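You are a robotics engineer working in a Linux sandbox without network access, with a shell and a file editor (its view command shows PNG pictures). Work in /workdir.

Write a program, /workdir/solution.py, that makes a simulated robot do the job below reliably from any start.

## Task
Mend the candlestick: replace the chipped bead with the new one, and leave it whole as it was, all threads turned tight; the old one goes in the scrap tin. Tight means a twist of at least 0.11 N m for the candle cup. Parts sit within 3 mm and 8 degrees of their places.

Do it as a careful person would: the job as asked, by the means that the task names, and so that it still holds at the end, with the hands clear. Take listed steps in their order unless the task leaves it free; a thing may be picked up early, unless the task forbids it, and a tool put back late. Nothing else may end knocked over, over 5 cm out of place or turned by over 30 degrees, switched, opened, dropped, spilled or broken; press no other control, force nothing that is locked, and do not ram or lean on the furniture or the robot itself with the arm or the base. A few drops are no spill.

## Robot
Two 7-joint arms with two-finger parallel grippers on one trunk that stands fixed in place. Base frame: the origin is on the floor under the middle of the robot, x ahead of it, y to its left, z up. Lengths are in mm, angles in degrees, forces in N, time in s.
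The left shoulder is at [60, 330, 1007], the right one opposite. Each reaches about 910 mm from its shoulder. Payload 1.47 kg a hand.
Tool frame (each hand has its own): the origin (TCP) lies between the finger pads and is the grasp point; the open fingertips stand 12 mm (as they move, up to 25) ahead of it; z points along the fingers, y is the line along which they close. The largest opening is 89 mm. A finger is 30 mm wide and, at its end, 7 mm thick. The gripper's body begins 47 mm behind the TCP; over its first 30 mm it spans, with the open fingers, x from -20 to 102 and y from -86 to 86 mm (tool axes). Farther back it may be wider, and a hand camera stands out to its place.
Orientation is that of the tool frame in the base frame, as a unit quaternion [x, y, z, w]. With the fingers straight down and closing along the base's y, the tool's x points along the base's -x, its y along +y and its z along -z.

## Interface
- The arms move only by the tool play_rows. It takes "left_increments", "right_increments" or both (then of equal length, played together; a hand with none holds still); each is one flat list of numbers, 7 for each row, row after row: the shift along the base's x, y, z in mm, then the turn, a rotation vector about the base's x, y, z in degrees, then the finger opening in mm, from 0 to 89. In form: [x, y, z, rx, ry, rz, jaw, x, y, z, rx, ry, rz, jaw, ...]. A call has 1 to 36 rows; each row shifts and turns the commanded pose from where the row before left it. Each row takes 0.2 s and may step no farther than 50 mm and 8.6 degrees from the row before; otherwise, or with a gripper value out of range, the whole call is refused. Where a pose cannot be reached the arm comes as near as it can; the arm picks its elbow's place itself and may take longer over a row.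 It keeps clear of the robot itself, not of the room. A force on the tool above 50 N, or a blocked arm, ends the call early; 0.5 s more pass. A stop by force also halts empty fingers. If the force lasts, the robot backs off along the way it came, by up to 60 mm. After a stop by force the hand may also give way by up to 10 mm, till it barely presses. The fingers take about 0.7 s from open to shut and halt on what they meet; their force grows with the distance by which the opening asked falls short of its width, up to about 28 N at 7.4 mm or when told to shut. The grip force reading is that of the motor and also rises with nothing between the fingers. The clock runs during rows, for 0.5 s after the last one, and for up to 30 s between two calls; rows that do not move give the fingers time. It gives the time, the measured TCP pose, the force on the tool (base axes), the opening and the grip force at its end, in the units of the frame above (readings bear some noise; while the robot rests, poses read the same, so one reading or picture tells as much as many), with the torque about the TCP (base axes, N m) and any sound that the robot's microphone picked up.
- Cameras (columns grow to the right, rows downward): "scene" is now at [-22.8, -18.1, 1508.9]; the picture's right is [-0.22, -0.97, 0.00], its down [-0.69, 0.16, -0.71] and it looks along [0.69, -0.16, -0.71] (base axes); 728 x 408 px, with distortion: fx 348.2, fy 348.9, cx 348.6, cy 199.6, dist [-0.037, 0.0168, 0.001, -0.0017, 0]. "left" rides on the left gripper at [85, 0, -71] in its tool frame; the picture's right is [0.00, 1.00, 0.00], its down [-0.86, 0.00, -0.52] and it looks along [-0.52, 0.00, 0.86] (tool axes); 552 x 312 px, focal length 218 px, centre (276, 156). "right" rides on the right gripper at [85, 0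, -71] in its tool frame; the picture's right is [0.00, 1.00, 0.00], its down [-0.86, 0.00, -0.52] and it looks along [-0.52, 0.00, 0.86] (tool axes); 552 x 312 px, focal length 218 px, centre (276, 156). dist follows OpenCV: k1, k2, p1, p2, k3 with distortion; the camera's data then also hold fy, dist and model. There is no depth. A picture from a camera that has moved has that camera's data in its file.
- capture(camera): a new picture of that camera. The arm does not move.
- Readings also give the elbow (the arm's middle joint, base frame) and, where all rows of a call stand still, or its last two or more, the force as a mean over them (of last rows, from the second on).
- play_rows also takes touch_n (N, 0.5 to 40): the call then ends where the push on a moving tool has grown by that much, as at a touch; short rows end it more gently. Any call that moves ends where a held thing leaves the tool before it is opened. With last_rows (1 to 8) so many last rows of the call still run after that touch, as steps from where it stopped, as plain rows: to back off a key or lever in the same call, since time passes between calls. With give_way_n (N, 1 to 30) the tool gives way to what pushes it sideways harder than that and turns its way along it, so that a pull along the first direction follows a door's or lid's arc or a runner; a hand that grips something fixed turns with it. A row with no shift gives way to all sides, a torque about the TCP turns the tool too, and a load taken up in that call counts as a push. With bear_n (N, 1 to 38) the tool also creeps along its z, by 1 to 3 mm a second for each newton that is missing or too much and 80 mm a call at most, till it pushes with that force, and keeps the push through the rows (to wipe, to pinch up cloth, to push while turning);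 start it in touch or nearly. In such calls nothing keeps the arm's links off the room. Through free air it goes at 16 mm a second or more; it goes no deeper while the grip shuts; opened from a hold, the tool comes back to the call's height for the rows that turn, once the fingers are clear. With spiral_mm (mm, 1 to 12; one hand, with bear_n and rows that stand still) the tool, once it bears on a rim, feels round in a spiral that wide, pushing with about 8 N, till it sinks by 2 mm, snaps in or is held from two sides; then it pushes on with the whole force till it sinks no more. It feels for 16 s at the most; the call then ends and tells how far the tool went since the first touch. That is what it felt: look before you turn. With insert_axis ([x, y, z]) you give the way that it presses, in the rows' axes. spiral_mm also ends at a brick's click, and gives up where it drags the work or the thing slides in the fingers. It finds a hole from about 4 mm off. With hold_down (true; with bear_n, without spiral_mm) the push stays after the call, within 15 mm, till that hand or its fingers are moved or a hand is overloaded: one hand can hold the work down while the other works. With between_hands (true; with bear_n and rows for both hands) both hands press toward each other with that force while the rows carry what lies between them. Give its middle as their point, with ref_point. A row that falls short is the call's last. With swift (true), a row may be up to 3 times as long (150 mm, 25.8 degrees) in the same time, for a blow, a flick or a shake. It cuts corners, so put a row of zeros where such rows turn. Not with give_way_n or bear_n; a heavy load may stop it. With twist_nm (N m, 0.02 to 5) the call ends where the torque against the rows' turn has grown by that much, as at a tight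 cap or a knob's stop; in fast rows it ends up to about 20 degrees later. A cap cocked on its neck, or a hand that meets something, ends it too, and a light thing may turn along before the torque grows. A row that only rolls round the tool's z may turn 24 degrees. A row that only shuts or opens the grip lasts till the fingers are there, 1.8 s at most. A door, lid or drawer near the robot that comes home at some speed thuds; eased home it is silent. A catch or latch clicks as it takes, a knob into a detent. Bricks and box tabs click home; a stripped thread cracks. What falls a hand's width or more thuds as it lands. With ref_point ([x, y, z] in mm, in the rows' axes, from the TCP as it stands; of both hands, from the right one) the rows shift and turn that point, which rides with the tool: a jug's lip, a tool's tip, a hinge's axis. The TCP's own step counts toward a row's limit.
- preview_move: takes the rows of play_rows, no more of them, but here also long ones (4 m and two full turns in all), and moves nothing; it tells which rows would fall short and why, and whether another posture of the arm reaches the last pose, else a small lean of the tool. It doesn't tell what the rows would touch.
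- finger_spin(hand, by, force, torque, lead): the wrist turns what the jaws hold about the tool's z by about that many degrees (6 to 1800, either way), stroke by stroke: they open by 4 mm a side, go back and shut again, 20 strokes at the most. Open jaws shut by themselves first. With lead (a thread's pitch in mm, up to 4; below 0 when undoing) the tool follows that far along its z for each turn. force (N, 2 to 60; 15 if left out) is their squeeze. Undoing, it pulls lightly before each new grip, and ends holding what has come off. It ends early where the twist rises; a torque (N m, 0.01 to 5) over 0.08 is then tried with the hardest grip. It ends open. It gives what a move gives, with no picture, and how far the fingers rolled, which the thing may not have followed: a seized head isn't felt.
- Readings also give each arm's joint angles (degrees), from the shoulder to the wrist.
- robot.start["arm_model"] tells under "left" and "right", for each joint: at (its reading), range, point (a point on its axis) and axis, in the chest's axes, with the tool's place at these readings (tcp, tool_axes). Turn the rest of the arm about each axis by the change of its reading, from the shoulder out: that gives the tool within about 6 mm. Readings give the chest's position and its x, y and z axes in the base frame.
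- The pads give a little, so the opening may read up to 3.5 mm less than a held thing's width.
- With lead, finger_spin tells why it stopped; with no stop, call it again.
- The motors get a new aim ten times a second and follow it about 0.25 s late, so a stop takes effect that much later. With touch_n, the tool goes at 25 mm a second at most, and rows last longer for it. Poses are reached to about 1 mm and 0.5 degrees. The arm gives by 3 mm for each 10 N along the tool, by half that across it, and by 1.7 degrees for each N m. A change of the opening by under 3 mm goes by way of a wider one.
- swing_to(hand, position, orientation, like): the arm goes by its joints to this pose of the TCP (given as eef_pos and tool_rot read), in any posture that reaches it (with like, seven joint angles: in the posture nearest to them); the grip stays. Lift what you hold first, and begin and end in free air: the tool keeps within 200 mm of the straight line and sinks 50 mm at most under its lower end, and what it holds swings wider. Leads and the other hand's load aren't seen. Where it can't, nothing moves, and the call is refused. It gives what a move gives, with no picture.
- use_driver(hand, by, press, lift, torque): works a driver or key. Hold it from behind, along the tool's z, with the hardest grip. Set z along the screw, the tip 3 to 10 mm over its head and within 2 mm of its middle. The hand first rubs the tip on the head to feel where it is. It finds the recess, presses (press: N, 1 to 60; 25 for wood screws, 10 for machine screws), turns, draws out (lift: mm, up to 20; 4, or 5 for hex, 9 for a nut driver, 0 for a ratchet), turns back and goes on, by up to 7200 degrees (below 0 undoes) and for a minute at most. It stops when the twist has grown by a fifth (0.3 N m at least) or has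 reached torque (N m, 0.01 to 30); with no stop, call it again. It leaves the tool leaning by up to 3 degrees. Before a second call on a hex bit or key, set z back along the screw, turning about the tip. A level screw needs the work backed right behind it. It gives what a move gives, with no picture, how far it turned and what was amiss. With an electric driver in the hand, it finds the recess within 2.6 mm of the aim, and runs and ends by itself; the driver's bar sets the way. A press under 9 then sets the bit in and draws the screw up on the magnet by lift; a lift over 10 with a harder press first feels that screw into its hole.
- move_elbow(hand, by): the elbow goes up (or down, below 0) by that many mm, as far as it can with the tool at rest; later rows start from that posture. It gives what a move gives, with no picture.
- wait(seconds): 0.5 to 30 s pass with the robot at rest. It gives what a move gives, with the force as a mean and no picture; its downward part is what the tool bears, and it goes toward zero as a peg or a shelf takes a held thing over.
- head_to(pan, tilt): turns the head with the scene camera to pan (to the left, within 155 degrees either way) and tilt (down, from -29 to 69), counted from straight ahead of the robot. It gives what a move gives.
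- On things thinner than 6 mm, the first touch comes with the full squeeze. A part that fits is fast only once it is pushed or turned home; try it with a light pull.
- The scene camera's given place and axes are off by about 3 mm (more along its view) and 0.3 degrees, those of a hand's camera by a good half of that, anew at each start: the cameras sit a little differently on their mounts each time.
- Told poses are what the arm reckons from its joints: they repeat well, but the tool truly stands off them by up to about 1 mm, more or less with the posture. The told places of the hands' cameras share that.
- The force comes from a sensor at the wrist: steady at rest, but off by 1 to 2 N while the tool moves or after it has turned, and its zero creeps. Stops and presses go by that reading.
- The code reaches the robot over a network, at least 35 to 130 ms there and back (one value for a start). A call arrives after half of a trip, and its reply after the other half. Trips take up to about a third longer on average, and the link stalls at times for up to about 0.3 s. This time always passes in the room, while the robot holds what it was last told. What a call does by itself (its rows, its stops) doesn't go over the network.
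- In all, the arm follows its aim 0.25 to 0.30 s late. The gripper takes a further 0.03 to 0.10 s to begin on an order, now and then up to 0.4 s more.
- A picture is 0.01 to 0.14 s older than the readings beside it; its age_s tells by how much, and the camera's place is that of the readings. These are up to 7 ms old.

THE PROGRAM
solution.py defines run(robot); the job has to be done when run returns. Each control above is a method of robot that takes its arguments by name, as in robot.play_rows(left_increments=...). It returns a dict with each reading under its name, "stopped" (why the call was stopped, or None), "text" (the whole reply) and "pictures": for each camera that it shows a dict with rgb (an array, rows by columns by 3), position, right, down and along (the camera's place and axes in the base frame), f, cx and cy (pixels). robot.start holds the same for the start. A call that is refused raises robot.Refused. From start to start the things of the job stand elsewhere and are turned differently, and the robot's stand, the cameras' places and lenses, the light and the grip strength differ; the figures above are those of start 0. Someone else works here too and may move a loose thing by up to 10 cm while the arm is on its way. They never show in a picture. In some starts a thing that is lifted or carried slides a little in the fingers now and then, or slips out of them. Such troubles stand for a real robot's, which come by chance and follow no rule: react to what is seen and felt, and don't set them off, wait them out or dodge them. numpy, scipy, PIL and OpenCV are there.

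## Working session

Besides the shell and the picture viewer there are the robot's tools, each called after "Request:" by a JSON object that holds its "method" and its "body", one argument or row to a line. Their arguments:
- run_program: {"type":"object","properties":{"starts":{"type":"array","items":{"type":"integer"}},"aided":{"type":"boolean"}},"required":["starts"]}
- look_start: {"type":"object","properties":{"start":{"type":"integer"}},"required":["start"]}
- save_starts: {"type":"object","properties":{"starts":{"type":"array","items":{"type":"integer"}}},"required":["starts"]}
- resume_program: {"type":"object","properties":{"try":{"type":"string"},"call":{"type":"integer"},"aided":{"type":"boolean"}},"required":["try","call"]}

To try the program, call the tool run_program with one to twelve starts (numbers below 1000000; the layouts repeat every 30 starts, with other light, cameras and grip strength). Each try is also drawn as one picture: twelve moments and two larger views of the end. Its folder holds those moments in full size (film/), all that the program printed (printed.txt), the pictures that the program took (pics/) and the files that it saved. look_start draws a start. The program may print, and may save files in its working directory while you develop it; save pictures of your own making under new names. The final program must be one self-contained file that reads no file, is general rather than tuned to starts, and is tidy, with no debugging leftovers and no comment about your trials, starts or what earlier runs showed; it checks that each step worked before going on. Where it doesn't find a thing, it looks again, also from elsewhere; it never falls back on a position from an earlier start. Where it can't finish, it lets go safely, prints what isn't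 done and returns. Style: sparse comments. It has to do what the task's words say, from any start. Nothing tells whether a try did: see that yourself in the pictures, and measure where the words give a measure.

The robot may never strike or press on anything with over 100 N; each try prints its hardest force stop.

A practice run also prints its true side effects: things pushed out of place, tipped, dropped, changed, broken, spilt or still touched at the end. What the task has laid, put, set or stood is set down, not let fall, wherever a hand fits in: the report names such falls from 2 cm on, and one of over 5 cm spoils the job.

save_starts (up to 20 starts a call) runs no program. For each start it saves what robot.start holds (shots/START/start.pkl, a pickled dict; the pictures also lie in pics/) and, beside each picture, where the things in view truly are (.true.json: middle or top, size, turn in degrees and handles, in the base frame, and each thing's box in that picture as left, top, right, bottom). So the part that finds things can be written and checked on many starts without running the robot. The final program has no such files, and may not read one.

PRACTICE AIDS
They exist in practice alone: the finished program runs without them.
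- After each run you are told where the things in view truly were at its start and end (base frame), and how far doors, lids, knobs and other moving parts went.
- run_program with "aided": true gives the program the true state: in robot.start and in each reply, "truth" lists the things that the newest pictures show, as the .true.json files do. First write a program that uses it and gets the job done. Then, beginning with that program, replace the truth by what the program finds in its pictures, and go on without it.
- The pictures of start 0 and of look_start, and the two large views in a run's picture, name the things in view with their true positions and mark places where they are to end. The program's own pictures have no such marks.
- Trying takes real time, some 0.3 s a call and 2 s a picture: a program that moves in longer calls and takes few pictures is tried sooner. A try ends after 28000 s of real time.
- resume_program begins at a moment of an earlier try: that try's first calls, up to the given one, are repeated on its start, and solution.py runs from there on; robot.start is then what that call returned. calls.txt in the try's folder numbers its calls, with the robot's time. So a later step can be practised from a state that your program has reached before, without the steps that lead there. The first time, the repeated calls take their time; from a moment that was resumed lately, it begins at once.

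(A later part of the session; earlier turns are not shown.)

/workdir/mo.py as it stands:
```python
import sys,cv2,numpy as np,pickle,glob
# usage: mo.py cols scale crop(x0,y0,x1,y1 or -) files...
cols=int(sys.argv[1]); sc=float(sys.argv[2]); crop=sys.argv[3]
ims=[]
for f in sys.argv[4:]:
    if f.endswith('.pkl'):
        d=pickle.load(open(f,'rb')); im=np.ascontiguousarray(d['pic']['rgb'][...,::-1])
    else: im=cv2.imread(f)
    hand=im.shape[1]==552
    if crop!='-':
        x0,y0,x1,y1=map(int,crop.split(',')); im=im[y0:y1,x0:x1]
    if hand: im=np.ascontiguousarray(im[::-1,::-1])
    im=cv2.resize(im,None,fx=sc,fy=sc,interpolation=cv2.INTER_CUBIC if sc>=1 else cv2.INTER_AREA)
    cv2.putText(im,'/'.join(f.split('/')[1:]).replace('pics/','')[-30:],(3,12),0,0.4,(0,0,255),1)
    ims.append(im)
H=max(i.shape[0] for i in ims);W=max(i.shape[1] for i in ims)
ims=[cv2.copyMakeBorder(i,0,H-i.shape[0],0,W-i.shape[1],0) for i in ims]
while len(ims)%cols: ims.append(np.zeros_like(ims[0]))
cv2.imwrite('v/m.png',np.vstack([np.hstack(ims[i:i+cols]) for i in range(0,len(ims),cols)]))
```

Request:
{"method": "run_program", "body": {
  "starts": [210,211,212,213,214,215,216,217,218,219]
}}

```text
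start 210: the program ran to its end; ended at 406 s after 207 calls; force stops 0; side effects: none; picture: runs/031_start210/film.png
truly, at the start (base frame, mm): candlestick foot middle [691.0, -62.0, 839.0], turned -129.0 degrees; large blue bead middle [691.0, -62.0, 801.0], turned -129.0 degrees; large yellow bead middle [691.0, -62.0, 823.0], turned -129.0 degrees; large red bead middle [691.0, -62.0, 843.0], turned -129.0 degrees; large yellow bead middle [691.0, -62.0, 863.0], turned -129.0 degrees; new bead middle [701.0, 72.0, 775.0], turned 107.0 degrees; brass drip dish middle [691.0, -62.0, 907.0], turned -129.0 degrees; candle cup middle [691.0, -62.0, 929.0], turned -129.0 degrees; chipped bead middle [691.0, -62.0, 885.0], turned -129.0 degrees; stick scrap top [648.0, -217.0, 764.0], turned -88.0 degrees; spare bead tray middle [661.0, 174.0, 766.0], turned -90.0 degrees
truly, at the end (base frame, mm): candlestick foot middle [690.0, -62.0, 839.0], turned -129.0 degrees; large blue bead middle [691.0, -62.0, 801.0], turned -130.0 degrees; large yellow bead middle [691.0, -62.0, 823.0], turned -130.0 degrees; large red bead middle [691.0, -62.0, 843.0], turned -130.0 degrees; large yellow bead middle [691.0, -62.0, 863.0], turned -130.0 degrees; new bead middle [691.0, -62.0, 885.0], turned 159.0 degrees; brass drip dish middle [690.0, -62.0, 907.0], turned -161.0 degrees; candle cup middle [690.0, -62.0, 929.0], turned 62.0 degrees; chipped bead middle [648.0, -220.0, 779.0], turned -152.0 degrees; stick scrap top [648.0, -217.0, 764.0], turned -88.0 degrees; candlestick leaflet middle [664.0, 460.0, 893.0], turned -88.0 degrees; scrap tin middle [648.0, -217.0, 774.0], turned -88.0 degrees; spare bead tray middle [661.0, 174.0, 766.0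], turned -90.0 degrees
truly, parts that move: packing drawer slides from 0 (shut) to 320 (open) mm: 0 at the start, 0 to 0 on the way, 0 at the end; tape measure rewind button slides from 0 (shut) to 1 (open) mm: -0 at the start, -0 to -0 on the way, -0 at the end

start 211: the program ran to its end; ended at 389 s after 204 calls; force stops 0; side effects: none; picture: runs/031_start211/film.png
truly, at the start (base frame, mm): candlestick foot middle [531.0, 173.0, 839.0], turned -134.0 degrees; large blue bead middle [531.0, 173.0, 801.0], turned -134.0 degrees; large yellow bead middle [531.0, 173.0, 823.0], turned -134.0 degrees; large red bead middle [531.0, 173.0, 843.0], turned -134.0 degrees; large yellow bead middle [531.0, 173.0, 863.0], turned -134.0 degrees; new bead middle [658.0, 182.0, 775.0], turned 34.0 degrees; brass drip dish middle [531.0, 173.0, 907.0], turned -134.0 degrees; candle cup middle [531.0, 173.0, 929.0], turned -134.0 degrees; chipped bead middle [531.0, 173.0, 885.0], turned -134.0 degrees; stick scrap top [604.0, 28.0, 764.0], turned -173.0 degrees; spare bead tray middle [512.0, 327.0, 766.0], turned -96.0 degrees; scrap tin middle [604.0, 28.0, 774.0], turned -173.0 degrees
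truly, at the end (base frame, mm): candlestick foot middle [530.0, 173.0, 839.0], turned -135.0 degrees; large blue bead middle [530.0, 172.0, 801.0], turned -135.0 degrees; large yellow bead middle [530.0, 172.0, 823.0], turned -135.0 degrees; large red bead middle [530.0, 172.0, 843.0], turned -135.0 degrees; large yellow bead middle [530.0, 172.0, 863.0], turned -136.0 degrees; new bead middle [529.0, 172.0, 885.0], turned 87.0 degrees; brass drip dish middle [529.0, 172.0, 907.0], turned -136.0 degrees; candle cup middle [530.0, 173.0, 929.0], turned 29.0 degrees; chipped bead middle [605.0, 26.0, 779.0], turned 162.0 degrees; stick scrap top [604.0, 28.0, 764.0], turned -173.0 degrees; spare bead tray middle [512.0, 327.0, 766.0], turned -96.0 degrees; long beading needle middle [751.0, 364.0, 826.0], turned -153.0 degrees; long beading needle middle [752.0, 363.0, 827.0], turned -152.0 degrees; long beading needle middle [752.0, 364.0, 826.0], turned -153.0 degrees; long beading needle middle [755.0, 362.0, 827.0], turned -153.0 degrees; candlestick leaflet middle [567.0, 633.0, 893.0], turned -93.0 degrees
truly, parts that move: kitchen scale tare button slides from 0 (shut) to 2 (open) mm: -0 at the start, -0 to -0 on the way, -0 at the end; tape measure rewind button slides from 0 (shut) to 1 (open) mm: -0 at the start, -0 to -0 on the way, -0 at the end

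start 212: the program ran to its end; ended at 389 s after 206 calls; force stops 0; side effects: none; picture: runs/031_start212/film.png
truly, at the start (base frame, mm): candlestick foot middle [657.0, 154.0, 839.0], turned -44.0 degrees; large blue bead middle [657.0, 154.0, 801.0], turned -44.0 degrees; large yellow bead middle [657.0, 154.0, 823.0], turned -44.0 degrees; large red bead middle [657.0, 154.0, 843.0], turned -44.0 degrees; large yellow bead middle [657.0, 154.0, 863.0], turned -44.0 degrees; new bead middle [656.0, 298.0, 775.0], turned -115.0 degrees; brass drip dish middle [657.0, 154.0, 907.0], turned -44.0 degrees; candle cup middle [657.0, 154.0, 929.0], turned -44.0 degrees; chipped bead middle [657.0, 154.0, 885.0], turned -44.0 degrees; stick scrap top [494.0, 197.0, 764.0], turned 84.0 degrees; scrap tin middle [494.0, 197.0, 774.0], turned 84.0 degrees; spare bead tray middle [482.0, 391.0, 766.0], turned -113.0 degrees
truly, at the end (base frame, mm): candlestick foot middle [656.0, 153.0, 839.0], turned -45.0 degrees; large blue bead middle [656.0, 153.0, 801.0], turned -45.0 degrees; large yellow bead middle [656.0, 153.0, 823.0], turned -45.0 degrees; large red bead middle [656.0, 153.0, 843.0], turned -45.0 degrees; large yellow bead middle [656.0, 153.0, 863.0], turned -46.0 degrees; new bead middle [656.0, 153.0, 885.0], turned -149.0 degrees; brass drip dish middle [656.0, 153.0, 907.0], turned -12.0 degrees; candle cup middle [656.0, 153.0, 929.0], turned 149.0 degrees; chipped bead middle [494.0, 194.0, 779.0], turned -33.0 degrees; stick scrap top [494.0, 197.0, 764.0], turned 84.0 degrees; spare bead tray middle [482.0, 391.0, 766.0], turned -113.0 degrees; scrap tin middle [494.0, 197.0, 774.0], turned 84.0 degrees; kitchen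 scale tare button middle [679.0, -375.0, 779.0], slid to -0.0 (shut 0.0, open 2.0); small flowered vase middle [699.0, 403.0, 789.0], turned -150.0 degrees; tape measure rewind button middle [752.0, 434.0, 802.0], slid to -0.0 (shut 0.0, open 1.0); small glue tube middle [706.0, 466.0, 771.0], turned -49.0 degrees
truly, parts that move: tape measure rewind button slides from 0 (shut) to 1 (open) mm: -0 at the start, -0 to -0 on the way, -0 at the end; kitchen scale tare button slides from 0 (shut) to 2 (open) mm: -0 at the start, -0 to -0 on the way, -0 at the end

start 213: the program ran to its end; ended at 402 s after 216 calls; force stops 0; side effects: none; picture: runs/031_start213/film.png
truly, at the start (base frame, mm): candlestick foot middle [638.0, 80.0, 839.0], turned -83.0 degrees; large blue bead middle [638.0, 80.0, 801.0], turned -83.0 degrees; large yellow bead middle [638.0, 80.0, 823.0], turned -83.0 degrees; large red bead middle [638.0, 80.0, 843.0], turned -83.0 degrees; large yellow bead middle [638.0, 80.0, 863.0], turned -83.0 degrees; new bead middle [632.0, 205.0, 775.0], turned 72.0 degrees; brass drip dish middle [638.0, 80.0, 907.0], turned -83.0 degrees; candle cup middle [638.0, 80.0, 929.0], turned -83.0 degrees; chipped bead middle [638.0, 80.0, 885.0], turned -83.0 degrees; stick scrap top [552.0, -68.0, 764.0], turned -96.0 degrees; scrap tin middle [552.0, -68.0, 774.0], turned -96.0 degrees; spare bead tray middle [515.0, 317.0, 766.0], turned -80.0 degrees
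truly, at the end (base frame, mm): candlestick foot middle [638.0, 81.0, 839.0], turned -84.0 degrees; large blue bead middle [639.0, 81.0, 801.0], turned -84.0 degrees; large yellow bead middle [639.0, 81.0, 823.0], turned -84.0 degrees; large red bead middle [639.0, 81.0, 843.0], turned -84.0 degrees; large yellow bead middle [639.0, 81.0, 863.0], turned -84.0 degrees; new bead middle [639.0, 80.0, 885.0], turned -44.0 degrees; brass drip dish middle [639.0, 81.0, 907.0], turned -77.0 degrees; candle cup middle [638.0, 81.0, 929.0], turned 106.0 degrees; chipped bead middle [552.0, -71.0, 779.0], turned -64.0 degrees; stick scrap top [552.0, -68.0, 764.0], turned -96.0 degrees; spare bead tray middle [515.0, 317.0, 766.0], turned -80.0 degrees; candlestick leaflet middle [561.0, 629.0, 893.0], turned -93.0 degrees; kitchen scale tare button middle [729.0, -425.0, 779.0], slid to -0.0 (shut 0.0, open 2.0); small flowered vase middle [749.0, 353.0, 789.0], turned -150.0 degrees
truly, parts that move: packing drawer slides from 0 (shut) to 320 (open) mm: 0 at the start, 0 to 0 on the way, 0 at the end; tape measure rewind button slides from 0 (shut) to 1 (open) mm: -0 at the start, -0 to -0 on the way, -0 at the end; kitchen scale tare button slides from 0 (shut) to 2 (open) mm: -0 at the start, -0 to -0 on the way, -0 at the end

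start 214: the program ran to its end; ended at 364 s after 200 calls; force stops 0; side effects: none; picture: runs/031_start214/film.png
truly, at the start (base frame, mm): candlestick foot middle [627.0, -51.0, 839.0], turned -142.0 degrees; large blue bead middle [627.0, -51.0, 801.0], turned -142.0 degrees; large yellow bead middle [627.0, -51.0, 823.0], turned -142.0 degrees; large red bead middle [627.0, -51.0, 843.0], turned -142.0 degrees; large yellow bead middle [627.0, -51.0, 863.0], turned -142.0 degrees; new bead middle [579.0, 215.0, 775.0], turned 176.0 degrees; brass drip dish middle [627.0, -51.0, 907.0], turned -142.0 degrees; candle cup middle [627.0, -51.0, 929.0], turned -142.0 degrees; chipped bead middle [627.0, -51.0, 885.0], turned -142.0 degrees; stick scrap top [468.0, -146.0, 764.0], turned -111.0 degrees; scrap tin middle [468.0, -146.0, 774.0], turned -111.0 degrees; spare bead tray middle [476.0, 209.0, 766.0], turned -84.0 degrees; round medallion blank middle [670.0, -305.0, 762.0], turned -90.0 degrees; polished cabochon stone middle [675.0, -220.0, 765.0], turned -90.0 degrees
truly, at the end (base frame, mm): candlestick foot middle [628.0, -51.0, 839.0], turned -143.0 degrees; large blue bead middle [628.0, -51.0, 801.0], turned -143.0 degrees; large yellow bead middle [628.0, -51.0, 823.0], turned -143.0 degrees; large red bead middle [628.0, -51.0, 843.0], turned -144.0 degrees; large yellow bead middle [628.0, -51.0, 863.0], turned -144.0 degrees; new bead middle [628.0, -52.0, 885.0], turned 139.0 degrees; brass drip dish middle [628.0, -52.0, 907.0], turned -144.0 degrees; candle cup middle [628.0, -51.0, 929.0], turned 49.0 degrees; chipped bead middle [472.0, -148.0, 779.0], turned 173.0 degrees; stick scrap top [468.0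, -145.0, 764.0], turned -111.0 degrees; candlestick leaflet middle [500.0, 532.0, 893.0], turned -88.0 degrees; scrap tin middle [468.0, -145.0, 774.0], turned -111.0 degrees; round medallion blank middle [670.0, -305.0, 762.0], turned -90.0 degrees; polished cabochon stone middle [675.0, -220.0, 765.0], turned -90.0 degrees; polished cabochon stone middle [700.0, -260.0, 765.0], turned -90.0 degrees; round medallion blank middle [715.0, -340.0, 762.0], turned -90.0 degrees
truly, parts that move: tape measure rewind button slides from 0 (shut) to 1 (open) mm: -0 at the start, -0 to -0 on the way, -0 at the end

start 215: the program ran to its end; ended at 393 s after 210 calls; force stops 0; side effects: none; picture: runs/031_start215/film.png
truly, at the start (base frame, mm): candlestick foot middle [626.0, 48.0, 839.0], turned -106.0 degrees; large blue bead middle [626.0, 48.0, 801.0], turned -106.0 degrees; large yellow bead middle [626.0, 48.0, 823.0], turned -106.0 degrees; large red bead middle [626.0, 48.0, 843.0], turned -106.0 degrees; large yellow bead middle [626.0, 48.0, 863.0], turned -106.0 degrees; new bead middle [764.0, 106.0, 775.0], turned -149.0 degrees; brass drip dish middle [626.0, 48.0, 907.0], turned -106.0 degrees; candle cup middle [626.0, 48.0, 929.0], turned -106.0 degrees; chipped bead middle [626.0, 48.0, 885.0], turned -106.0 degrees; stick scrap top [619.0, -123.0, 764.0], turned -69.0 degrees
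truly, at the end (base frame, mm): candlestick foot middle [626.0, 48.0, 839.0], turned -106.0 degrees; large blue bead middle [626.0, 48.0, 801.0], turned -107.0 degrees; large yellow bead middle [626.0, 48.0, 823.0], turned -107.0 degrees; large red bead middle [626.0, 48.0, 843.0], turned -107.0 degrees; large yellow bead middle [626.0, 48.0, 863.0], turned -107.0 degrees; new bead middle [626.0, 49.0, 885.0], turned -146.0 degrees; brass drip dish middle [627.0, 48.0, 907.0], turned -104.0 degrees; candle cup middle [626.0, 48.0, 929.0], turned 83.0 degrees; chipped bead middle [622.0, -124.0, 779.0], turned -55.0 degrees; stick scrap top [619.0, -123.0, 764.0], turned -69.0 degrees; spare bead tray middle [614.0, 271.0, 766.0], turned -90.0 degrees; candlestick leaflet middle [665.0, 588.0, 893.0], turned -92.0 degrees
truly, parts that move: tape measure rewind button slides from 0 (shut) to 1 (open) mm: -0 at the start, -0 to -0 on the way, -0 at the end; packing drawer slides from 0 (shut) to 320 (open) mm: 0 at the start, 0 to 0 on the way, 0 at the end

start 216: the program ran to its end; ended at 491 s after 255 calls; force stops 0; side effects: none; picture: runs/031_start216/film.png
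truly, at the start (base frame, mm): candlestick foot middle [672.0, 150.0, 839.0], turned -107.0 degrees; large blue bead middle [672.0, 150.0, 801.0], turned -107.0 degrees; large yellow bead middle [672.0, 150.0, 823.0], turned -107.0 degrees; large red bead middle [672.0, 150.0, 843.0], turned -107.0 degrees; large yellow bead middle [672.0, 150.0, 863.0], turned -107.0 degrees; new bead middle [841.0, 67.0, 775.0], turned -120.0 degrees; brass drip dish middle [672.0, 150.0, 907.0], turned -107.0 degrees; candle cup middle [672.0, 150.0, 929.0], turned -107.0 degrees; chipped bead middle [672.0, 150.0, 885.0], turned -107.0 degrees; stick scrap top [681.0, -75.0, 764.0], turned -122.0 degrees; spare bead tray middle [684.0, 313.0, 766.0], turned -84.0 degrees
truly, at the end (base frame, mm): candlestick foot middle [673.0, 149.0, 839.0], turned -106.0 degrees; large blue bead middle [673.0, 149.0, 801.0], turned -107.0 degrees; large yellow bead middle [673.0, 149.0, 823.0], turned -107.0 degrees; large red bead middle [673.0, 149.0, 843.0], turned -107.0 degrees; new bead middle [672.0, 149.0, 885.0], turned -156.0 degrees; brass drip dish middle [672.0, 149.0, 907.0], turned 110.0 degrees; candle cup middle [673.0, 149.0, 929.0], turned 84.0 degrees; chipped bead middle [688.0, -80.0, 779.0], turned -124.0 degrees; stick scrap top [681.0, -75.0, 764.0], turned -122.0 degrees; spare bead tray middle [678.0, 325.0, 766.0], turned -88.0 degrees
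truly, parts that move: tape measure rewind button slides from 0 (shut) to 1 (open) mm: -0 at the start, -0 to -0 on the way, -0 at the end
Setback: the drip dish slipped out of the fingers.
Setback: the chipped bead slipped out of the fingers.

start 217: the program ran to its end; ended at 425 s after 239 calls; force stops 0; side effects: none; picture: runs/031_start217/film.png
truly, at the start (base frame, mm): candlestick foot middle [543.0, 32.0, 839.0], turned -70.0 degrees; large blue bead middle [543.0, 32.0, 801.0], turned -70.0 degrees; large yellow bead middle [543.0, 32.0, 823.0], turned -70.0 degrees; large red bead middle [543.0, 32.0, 843.0], turned -70.0 degrees; large yellow bead middle [543.0, 32.0, 863.0], turned -70.0 degrees; new bead middle [536.0, 162.0, 775.0], turned -104.0 degrees; brass drip dish middle [543.0, 32.0, 907.0], turned -70.0 degrees; candle cup middle [543.0, 32.0, 929.0], turned -70.0 degrees; chipped bead middle [543.0, 32.0, 885.0], turned -70.0 degrees; stick scrap top [520.0, -124.0, 764.0], turned -69.0 degrees; spare bead tray middle [473.0, 274.0, 766.0], turned -71.0 degrees; scrap tin middle [520.0, -124.0, 774.0], turned -69.0 degrees
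truly, at the end (base frame, mm): candlestick foot middle [544.0, 31.0, 839.0], turned -71.0 degrees; large blue bead middle [544.0, 31.0, 801.0], turned -71.0 degrees; large yellow bead middle [544.0, 31.0, 823.0], turned -71.0 degrees; large red bead middle [544.0, 31.0, 843.0], turned -71.0 degrees; large yellow bead middle [544.0, 31.0, 863.0], turned -72.0 degrees; new bead middle [544.0, 31.0, 885.0], turned 132.0 degrees; brass drip dish middle [544.0, 31.0, 907.0], turned -71.0 degrees; candle cup middle [544.0, 31.0, 929.0], turned 101.0 degrees; chipped bead middle [519.0, -130.0, 779.0], turned -18.0 degrees; stick scrap top [520.0, -124.0, 764.0], turned -69.0 degrees; spare bead tray middle [473.0, 274.0, 766.0], turned -71.0 degrees; candlestick leaflet middle [517.0, 595.0, 893.0], turned -90.0 degrees; kitchen scale tare button middle [679.0, -475.0, 779.0], slid to -0.0 (shut 0.0, open 2.0); small flowered vase middle [699.0, 303.0, 789.0], turned -150.0 degrees; tape measure rewind button middle [752.0, 334.0, 802.0], slid to -0.0 (shut 0.0, open 1.0); small glue tube middle [707.0, 366.0, 771.0], turned -49.0 degrees
truly, parts that move: tape measure rewind button slides from 0 (shut) to 1 (open) mm: -0 at the start, -0 to -0 on the way, -0 at the end; packing drawer slides from 0 (shut) to 320 (open) mm: 0 at the start, 0 to 0 on the way, 0 at the end; kitchen scale tare button slides from 0 (shut) to 2 (open) mm: -0 at the start, -0 to -0 on the way, -0 at the end
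Setback: the candle cup is not where it was.

start 218: the program ran to its end; ended at 380 s after 199 calls; force stops 0; side effects: none; picture: runs/031_start218/film.png
truly, at the start (base frame, mm): candlestick foot middle [589.0, 70.0, 839.0], turned -46.0 degrees; large blue bead middle [589.0, 70.0, 801.0], turned -46.0 degrees; large yellow bead middle [589.0, 70.0, 823.0], turned -46.0 degrees; large red bead middle [589.0, 70.0, 843.0], turned -46.0 degrees; large yellow bead middle [589.0, 70.0, 863.0], turned -46.0 degrees; new bead middle [686.0, 236.0, 775.0], turned 33.0 degrees; brass drip dish middle [589.0, 70.0, 907.0], turned -46.0 degrees; candle cup middle [589.0, 70.0, 929.0], turned -46.0 degrees; chipped bead middle [589.0, 70.0, 885.0], turned -46.0 degrees; stick scrap top [586.0, -160.0, 764.0], turned -83.0 degrees; scrap tin middle [586.0, -160.0, 774.0], turned -83.0 degrees
truly, at the end (base frame, mm): candlestick foot middle [588.0, 69.0, 839.0], turned -48.0 degrees; large blue bead middle [588.0, 69.0, 801.0], turned -48.0 degrees; large yellow bead middle [588.0, 69.0, 823.0], turned -48.0 degrees; large red bead middle [588.0, 69.0, 843.0], turned -48.0 degrees; large yellow bead middle [588.0, 69.0, 863.0], turned -48.0 degrees; new bead middle [588.0, 68.0, 885.0], turned -37.0 degrees; brass drip dish middle [588.0, 68.0, 907.0], turned -43.0 degrees; candle cup middle [588.0, 69.0, 929.0], turned 146.0 degrees; chipped bead middle [589.0, -162.0, 779.0], turned -15.0 degrees; stick scrap top [586.0, -160.0, 764.0], turned -83.0 degrees; candlestick leaflet middle [613.0, 554.0, 893.0], turned -87.0 degrees; spare bead tray middle [590.0, 220.0, 766.0], turned -90.0 degrees
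truly, parts that move: tape measure rewind button slides from 0 (shut) to 1 (open) mm: -0 at the start, -0 to -0 on the way, -0 at the end; packing drawer slides from 0 (shut) to 320 (open) mm: 0 at the start, 0 to 0 on the way, 0 at the end

start 219: the program ran to its end; ended at 380 s after 203 calls; force stops 0; side effects: none; picture: runs/031_start219/film.png
truly, at the start (base frame, mm): candlestick foot middle [586.0, 184.0, 839.0], turned -110.0 degrees; large blue bead middle [586.0, 184.0, 801.0], turned -110.0 degrees; large yellow bead middle [586.0, 184.0, 823.0], turned -110.0 degrees; large red bead middle [586.0, 184.0, 843.0], turned -110.0 degrees; large yellow bead middle [586.0, 184.0, 863.0], turned -110.0 degrees; new bead middle [741.0, 151.0, 775.0], turned -47.0 degrees; brass drip dish middle [586.0, 184.0, 907.0], turned -110.0 degrees; candle cup middle [586.0, 184.0, 929.0], turned -110.0 degrees; chipped bead middle [586.0, 184.0, 885.0], turned -110.0 degrees; stick scrap top [576.0, -27.0, 764.0], turned -96.0 degrees; spare bead tray middle [570.0, 346.0, 766.0], turned -91.0 degrees; scrap tin middle [576.0, -27.0, 774.0], turned -96.0 degrees
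truly, at the end (base frame, mm): candlestick foot middle [586.0, 183.0, 839.0], turned -110.0 degrees; large blue bead middle [586.0, 183.0, 801.0], turned -110.0 degrees; large yellow bead middle [586.0, 183.0, 823.0], turned -110.0 degrees; large red bead middle [586.0, 183.0, 843.0], turned -110.0 degrees; large yellow bead middle [586.0, 183.0, 863.0], turned -110.0 degrees; new bead middle [586.0, 183.0, 885.0], turned -124.0 degrees; brass drip dish middle [586.0, 183.0, 907.0], turned -122.0 degrees; candle cup middle [586.0, 183.0, 929.0], turned 51.0 degrees; chipped bead middle [584.0, -27.0, 779.0], turned -100.0 degrees; stick scrap top [576.0, -27.0, 764.0], turned -96.0 degrees; spare bead tray middle [570.0, 346.0, 766.0], turned -91.0 degrees
truly, parts that move: tape measure rewind button slides from 0 (shut) to 1 (open) mm: -0 at the start, -0 to -0 on the way, -0 at the end; packing drawer slides from 0 (shut) to 320 (open) mm: 0 at the start, 0 to 0 on the way, 0 at the end
```

View /workdir/runs/031_start216/film.png

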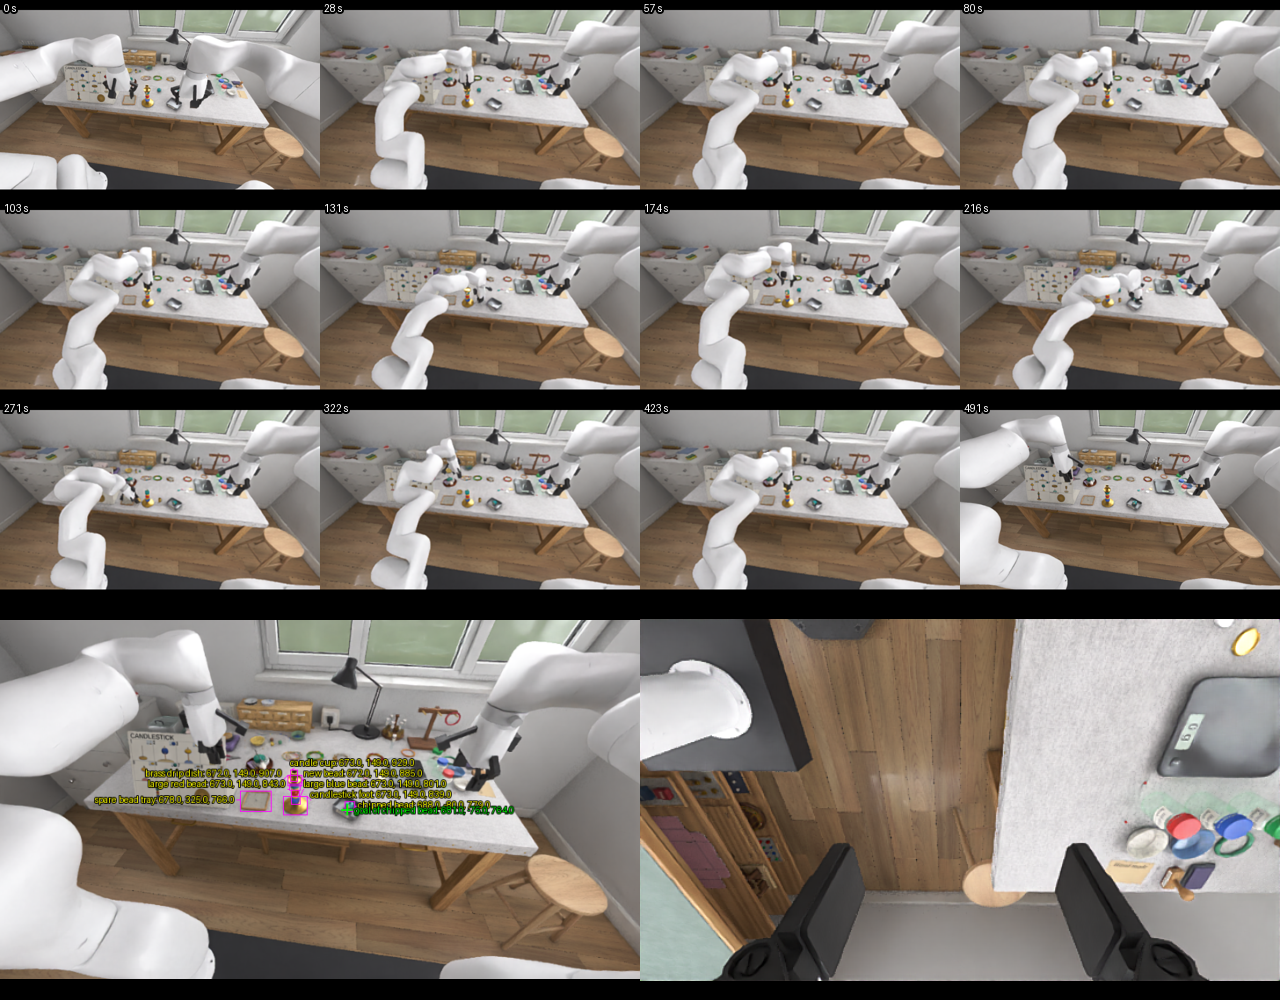

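```bash
cd /workdir; cat pp.py; ls runs/031_start216 runs/031_start216/pics | head -150 | tr '\n' ' '; sed -n 55,125p runs/031_start216/calls.txt | cut -c1-160
```

```text
import json,glob,re,sys,numpy as np
P={int(re.findall(r'(\d+)_[a-z]+\.json',f)[0]):f for f in glob.glob(f'runs/{sys.argv[1]}/pics/*.json') if 'true' not in f}
for n in sorted(P):
    if int(sys.argv[2])<=n<=int(sys.argv[3]):
        d=json.load(open(P[n]))
        r,dn,a=(np.array(d[k]) for k in('right','down','along'))
        x=-0.86*dn-0.52*a; z=-0.52*dn+0.86*a
        p=np.array(d['position'])-85*x+71*z
        print(n,f' {P[n][-10:-5]} {p.round()} yaw {np.degrees(np.arctan2(r[1],r[0]))+90:.0f} pitch {np.degrees(np.arctan2(x[2],-z[2])):.0f}')
runs/031_start216: calls.txt film film.png pics printed.txt solution.py  runs/031_start216/pics: 000_left.json 000_left.png 000_right.json 000_right.png 000_scene.json 000_scene.png 003_scene.json 003_scene.png 006_left.json 006_left.png 008_left.json 008_left.png 010_left.json 010_left.png 014_left.json 014_left.png 082_left.json 082_left.png 091_left.json 091_left.png 101_left.json 101_left.png 103_left.json 103_left.png 105_left.json 105_left.png 106_scene.json 106_scene.png 108_left.json 108_left.png 112_left.json 112_left.png 116_left.json 116_left.png 125_left.json 125_left.png 127_left.json 127_left.png 130_left.json 130_left.png 132_left.json 132_left.png 140_left.json 140_left.png 149_left.json 149_left.png 152_left.json 152_left.png 154_left.json 154_left.png 156_left.json 156_left.png 161_left.json 161_left.png 173_left.json 173_left.png 175_left.json 175_left.png 177_left.json 177_left.png 184_left.json 184_left.png 194_left.json 194_left.png 197_left.json 197_left.png 199_left.json 199_left.png 200_scene.json 200_scene.png 202_left.json 202_left.png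 205_left.json 205_left.png 209_left.json 209_left.png 211_left.json 211_left.png 213_left.json 213_left.png 217_left.json 217_left.png 227_left.json 227_left.png 229_left.json 229_left.png 232_left.json 232_left.png 236_left.json 236_left.png 297_scene.json 297_scene.png 55 106.4 s play_rows
56 109.8 s play_rows
57 110.8 s play_rows
58 114.2 s play_rows
59 116.2 s play_rows
60 117.4 s play_rows
61 118.6 s play_rows
62 124.5 s play_rows
63 124.6 s capture
64 126.4 s play_rows
65 127.8 s play_rows
66 130.1 s play_rows
67 131.3 s play_rows
68 132.3 s play_rows
69 134.5 s play_rows
70 136.3 s play_rows
71 136.3 s capture
72 139.3 s play_rows
73 141.1 s play_rows
74 143.3 s play_rows
75 144.8 s play_rows
76 147.3 s play_rows
77 148.3 s play_rows
78 150.9 s play_rows
79 151.0 s capture
80 152.9 s play_rows
81 153.0 s capture
82 154.9 s play_rows
83 154.9 s capture
84 156.0 s capture
85 163.8 s play_rows
86 163.8 s capture
87 165.3 s play_rows
88 170.5 s play_rows
89 170.6 s capture
90 172.4 s play_rows
91 174.2 s play_rows
92 174.2 s capture
93 178.2 s play_rows
94 179.0 s play_rows
95 180.8 s play_rows
96 184.8 s play_rows
97 185.8 s play_rows
98 186.8 s play_rows
99 190.7 s play_rows
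100 190.8 s capture
101 192.7 s play_rows
102 192.8 s capture
103 194.7 s play_rows
104 194.8 s capture
105 198.9 s play_rows
106 198.9 s capture
107 202.9 s play_rows
108 203.7 s play_rows
109 205.4 s play_rows
110 209.4 s play_rows
111 210.7 s play_rows
112 212.7 s play_rows
113 212.8 s capture
114 216.4 s play_rows
115 219.6 s play_rows
116 221.4 s play_rows
117 222.8 s play_rows
118 223.8 s play_rows
119 225.7 s play_rows
120 226.5 s play_rows
121 226.6 s capture
122 230.0 s play_rows
123 230.1 s capture
124 231.7 s play_rows
125 231.7 s capture
```

```bash
cd /workdir; python pp.py 031_start216 100 215; cd runs/031_start216/pics; python ../../../mo.py 4 0.6 - 101_left.png 108_left.png 112_left.png 152_left.png 154_left.png 156_left.png 173_left.png 175_left.png 177_left.png 184_left.png 194_left.png 197_left.png; ls -la v /workdir/v/m.png
```

```text
101  _left [672. 146. 973.] yaw 103 pitch 0
103  _left [673. 147. 974.] yaw -17 pitch 0
105  _left [673. 147. 974.] yaw 224 pitch -0
106  scene [  29.   17. 1411.] yaw 7 pitch 77
108  _left [685. 239. 915.] yaw 90 pitch 0
112  _left [682. 244. 861.] yaw -45 pitch 24
116  _left [673. 147. 974.] yaw -17 pitch 0
125  _left [672. 148. 973.] yaw 103 pitch 0
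127  _left [672. 146. 973.] yaw -16 pitch 0
130  _left [673. 146. 974.] yaw 224 pitch -0
132  _left [673. 148. 973.] yaw -17 pitch 0
140  _left [675. -74. 984.] yaw -36 pitch 12
149  _left [677. -76. 973.] yaw -36 pitch 12
152  _left [828.  61. 975.] yaw 15 pitch 36
154  _left [835.  65. 833.] yaw 15 pitch 36
156  _left [834.  65. 785.] yaw 15 pitch 36
161  _left [672. 147. 986.] yaw -17 pitch 0
173  _left [685. 247. 974.] yaw 105 pitch -32
175  _left [685. 247. 831.] yaw 105 pitch -32
177  _left [685. 248. 787.] yaw 105 pitch -32
184  _left [802. 243. 986.] yaw -30 pitch 68
194  _left [674. 147. 974.] yaw 103 pitch 0
197  _left [674. 146. 973.] yaw -17 pitch 0
199  _left [673. 146. 974.] yaw 224 pitch -0
200  scene [  29.   17. 1411.] yaw 7 pitch 77
202  _left [796. 245. 844.] yaw -0 pitch 12
205  _left [799. 248. 845.] yaw 135 pitch -12
209  _left [790. 245. 975.] yaw -15 pitch 12
211  _left [789. 245. 829.] yaw -15 pitch 12
213  _left [790. 244. 783.] yaw -15 pitch 12
-rw-r--r-- 1 agent agent 1206528 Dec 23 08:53 /workdir/v/m.pngls: cannot access 'v': No such file or directory
```

```bash
cd /workdir; cat mo.py; d=runs/031_start216/pics; python mo.py 4 0.6 - $(for n in 101 108 112 132 173 175 177 184 194 202 205 213; do echo $d/${n}_left.png; done); ls -la v/m.png
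```

```text
import sys,cv2,numpy as np,pickle,glob
# usage: mo.py cols scale crop(x0,y0,x1,y1 or -) files...
cols=int(sys.argv[1]); sc=float(sys.argv[2]); crop=sys.argv[3]
ims=[]
for f in sys.argv[4:]:
    if f.endswith('.pkl'):
        d=pickle.load(open(f,'rb')); im=np.ascontiguousarray(d['pic']['rgb'][...,::-1])
    else: im=cv2.imread(f)
    hand=im.shape[1]==552
    if crop!='-':
        x0,y0,x1,y1=map(int,crop.split(',')); im=im[y0:y1,x0:x1]
    if hand: im=np.ascontiguousarray(im[::-1,::-1])
    im=cv2.resize(im,None,fx=sc,fy=sc,interpolation=cv2.INTER_CUBIC if sc>=1 else cv2.INTER_AREA)
    cv2.putText(im,'/'.join(f.split('/')[1:]).replace('pics/','')[-30:],(3,12),0,0.4,(0,0,255),1)
    ims.append(im)
H=max(i.shape[0] for i in ims);W=max(i.shape[1] for i in ims)
ims=[cv2.copyMakeBorder(i,0,H-i.shape[0],0,W-i.shape[1],0) for i in ims]
while len(ims)%cols: ims.append(np.zeros_like(ims[0]))
cv2.imwrite('v/m.png',np.vstack([np.hstack(ims[i:i+cols]) for i in range(0,len(ims),cols)]))
-rw-r--r-- 1 agent agent 1333370 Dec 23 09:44 v/m.png
```

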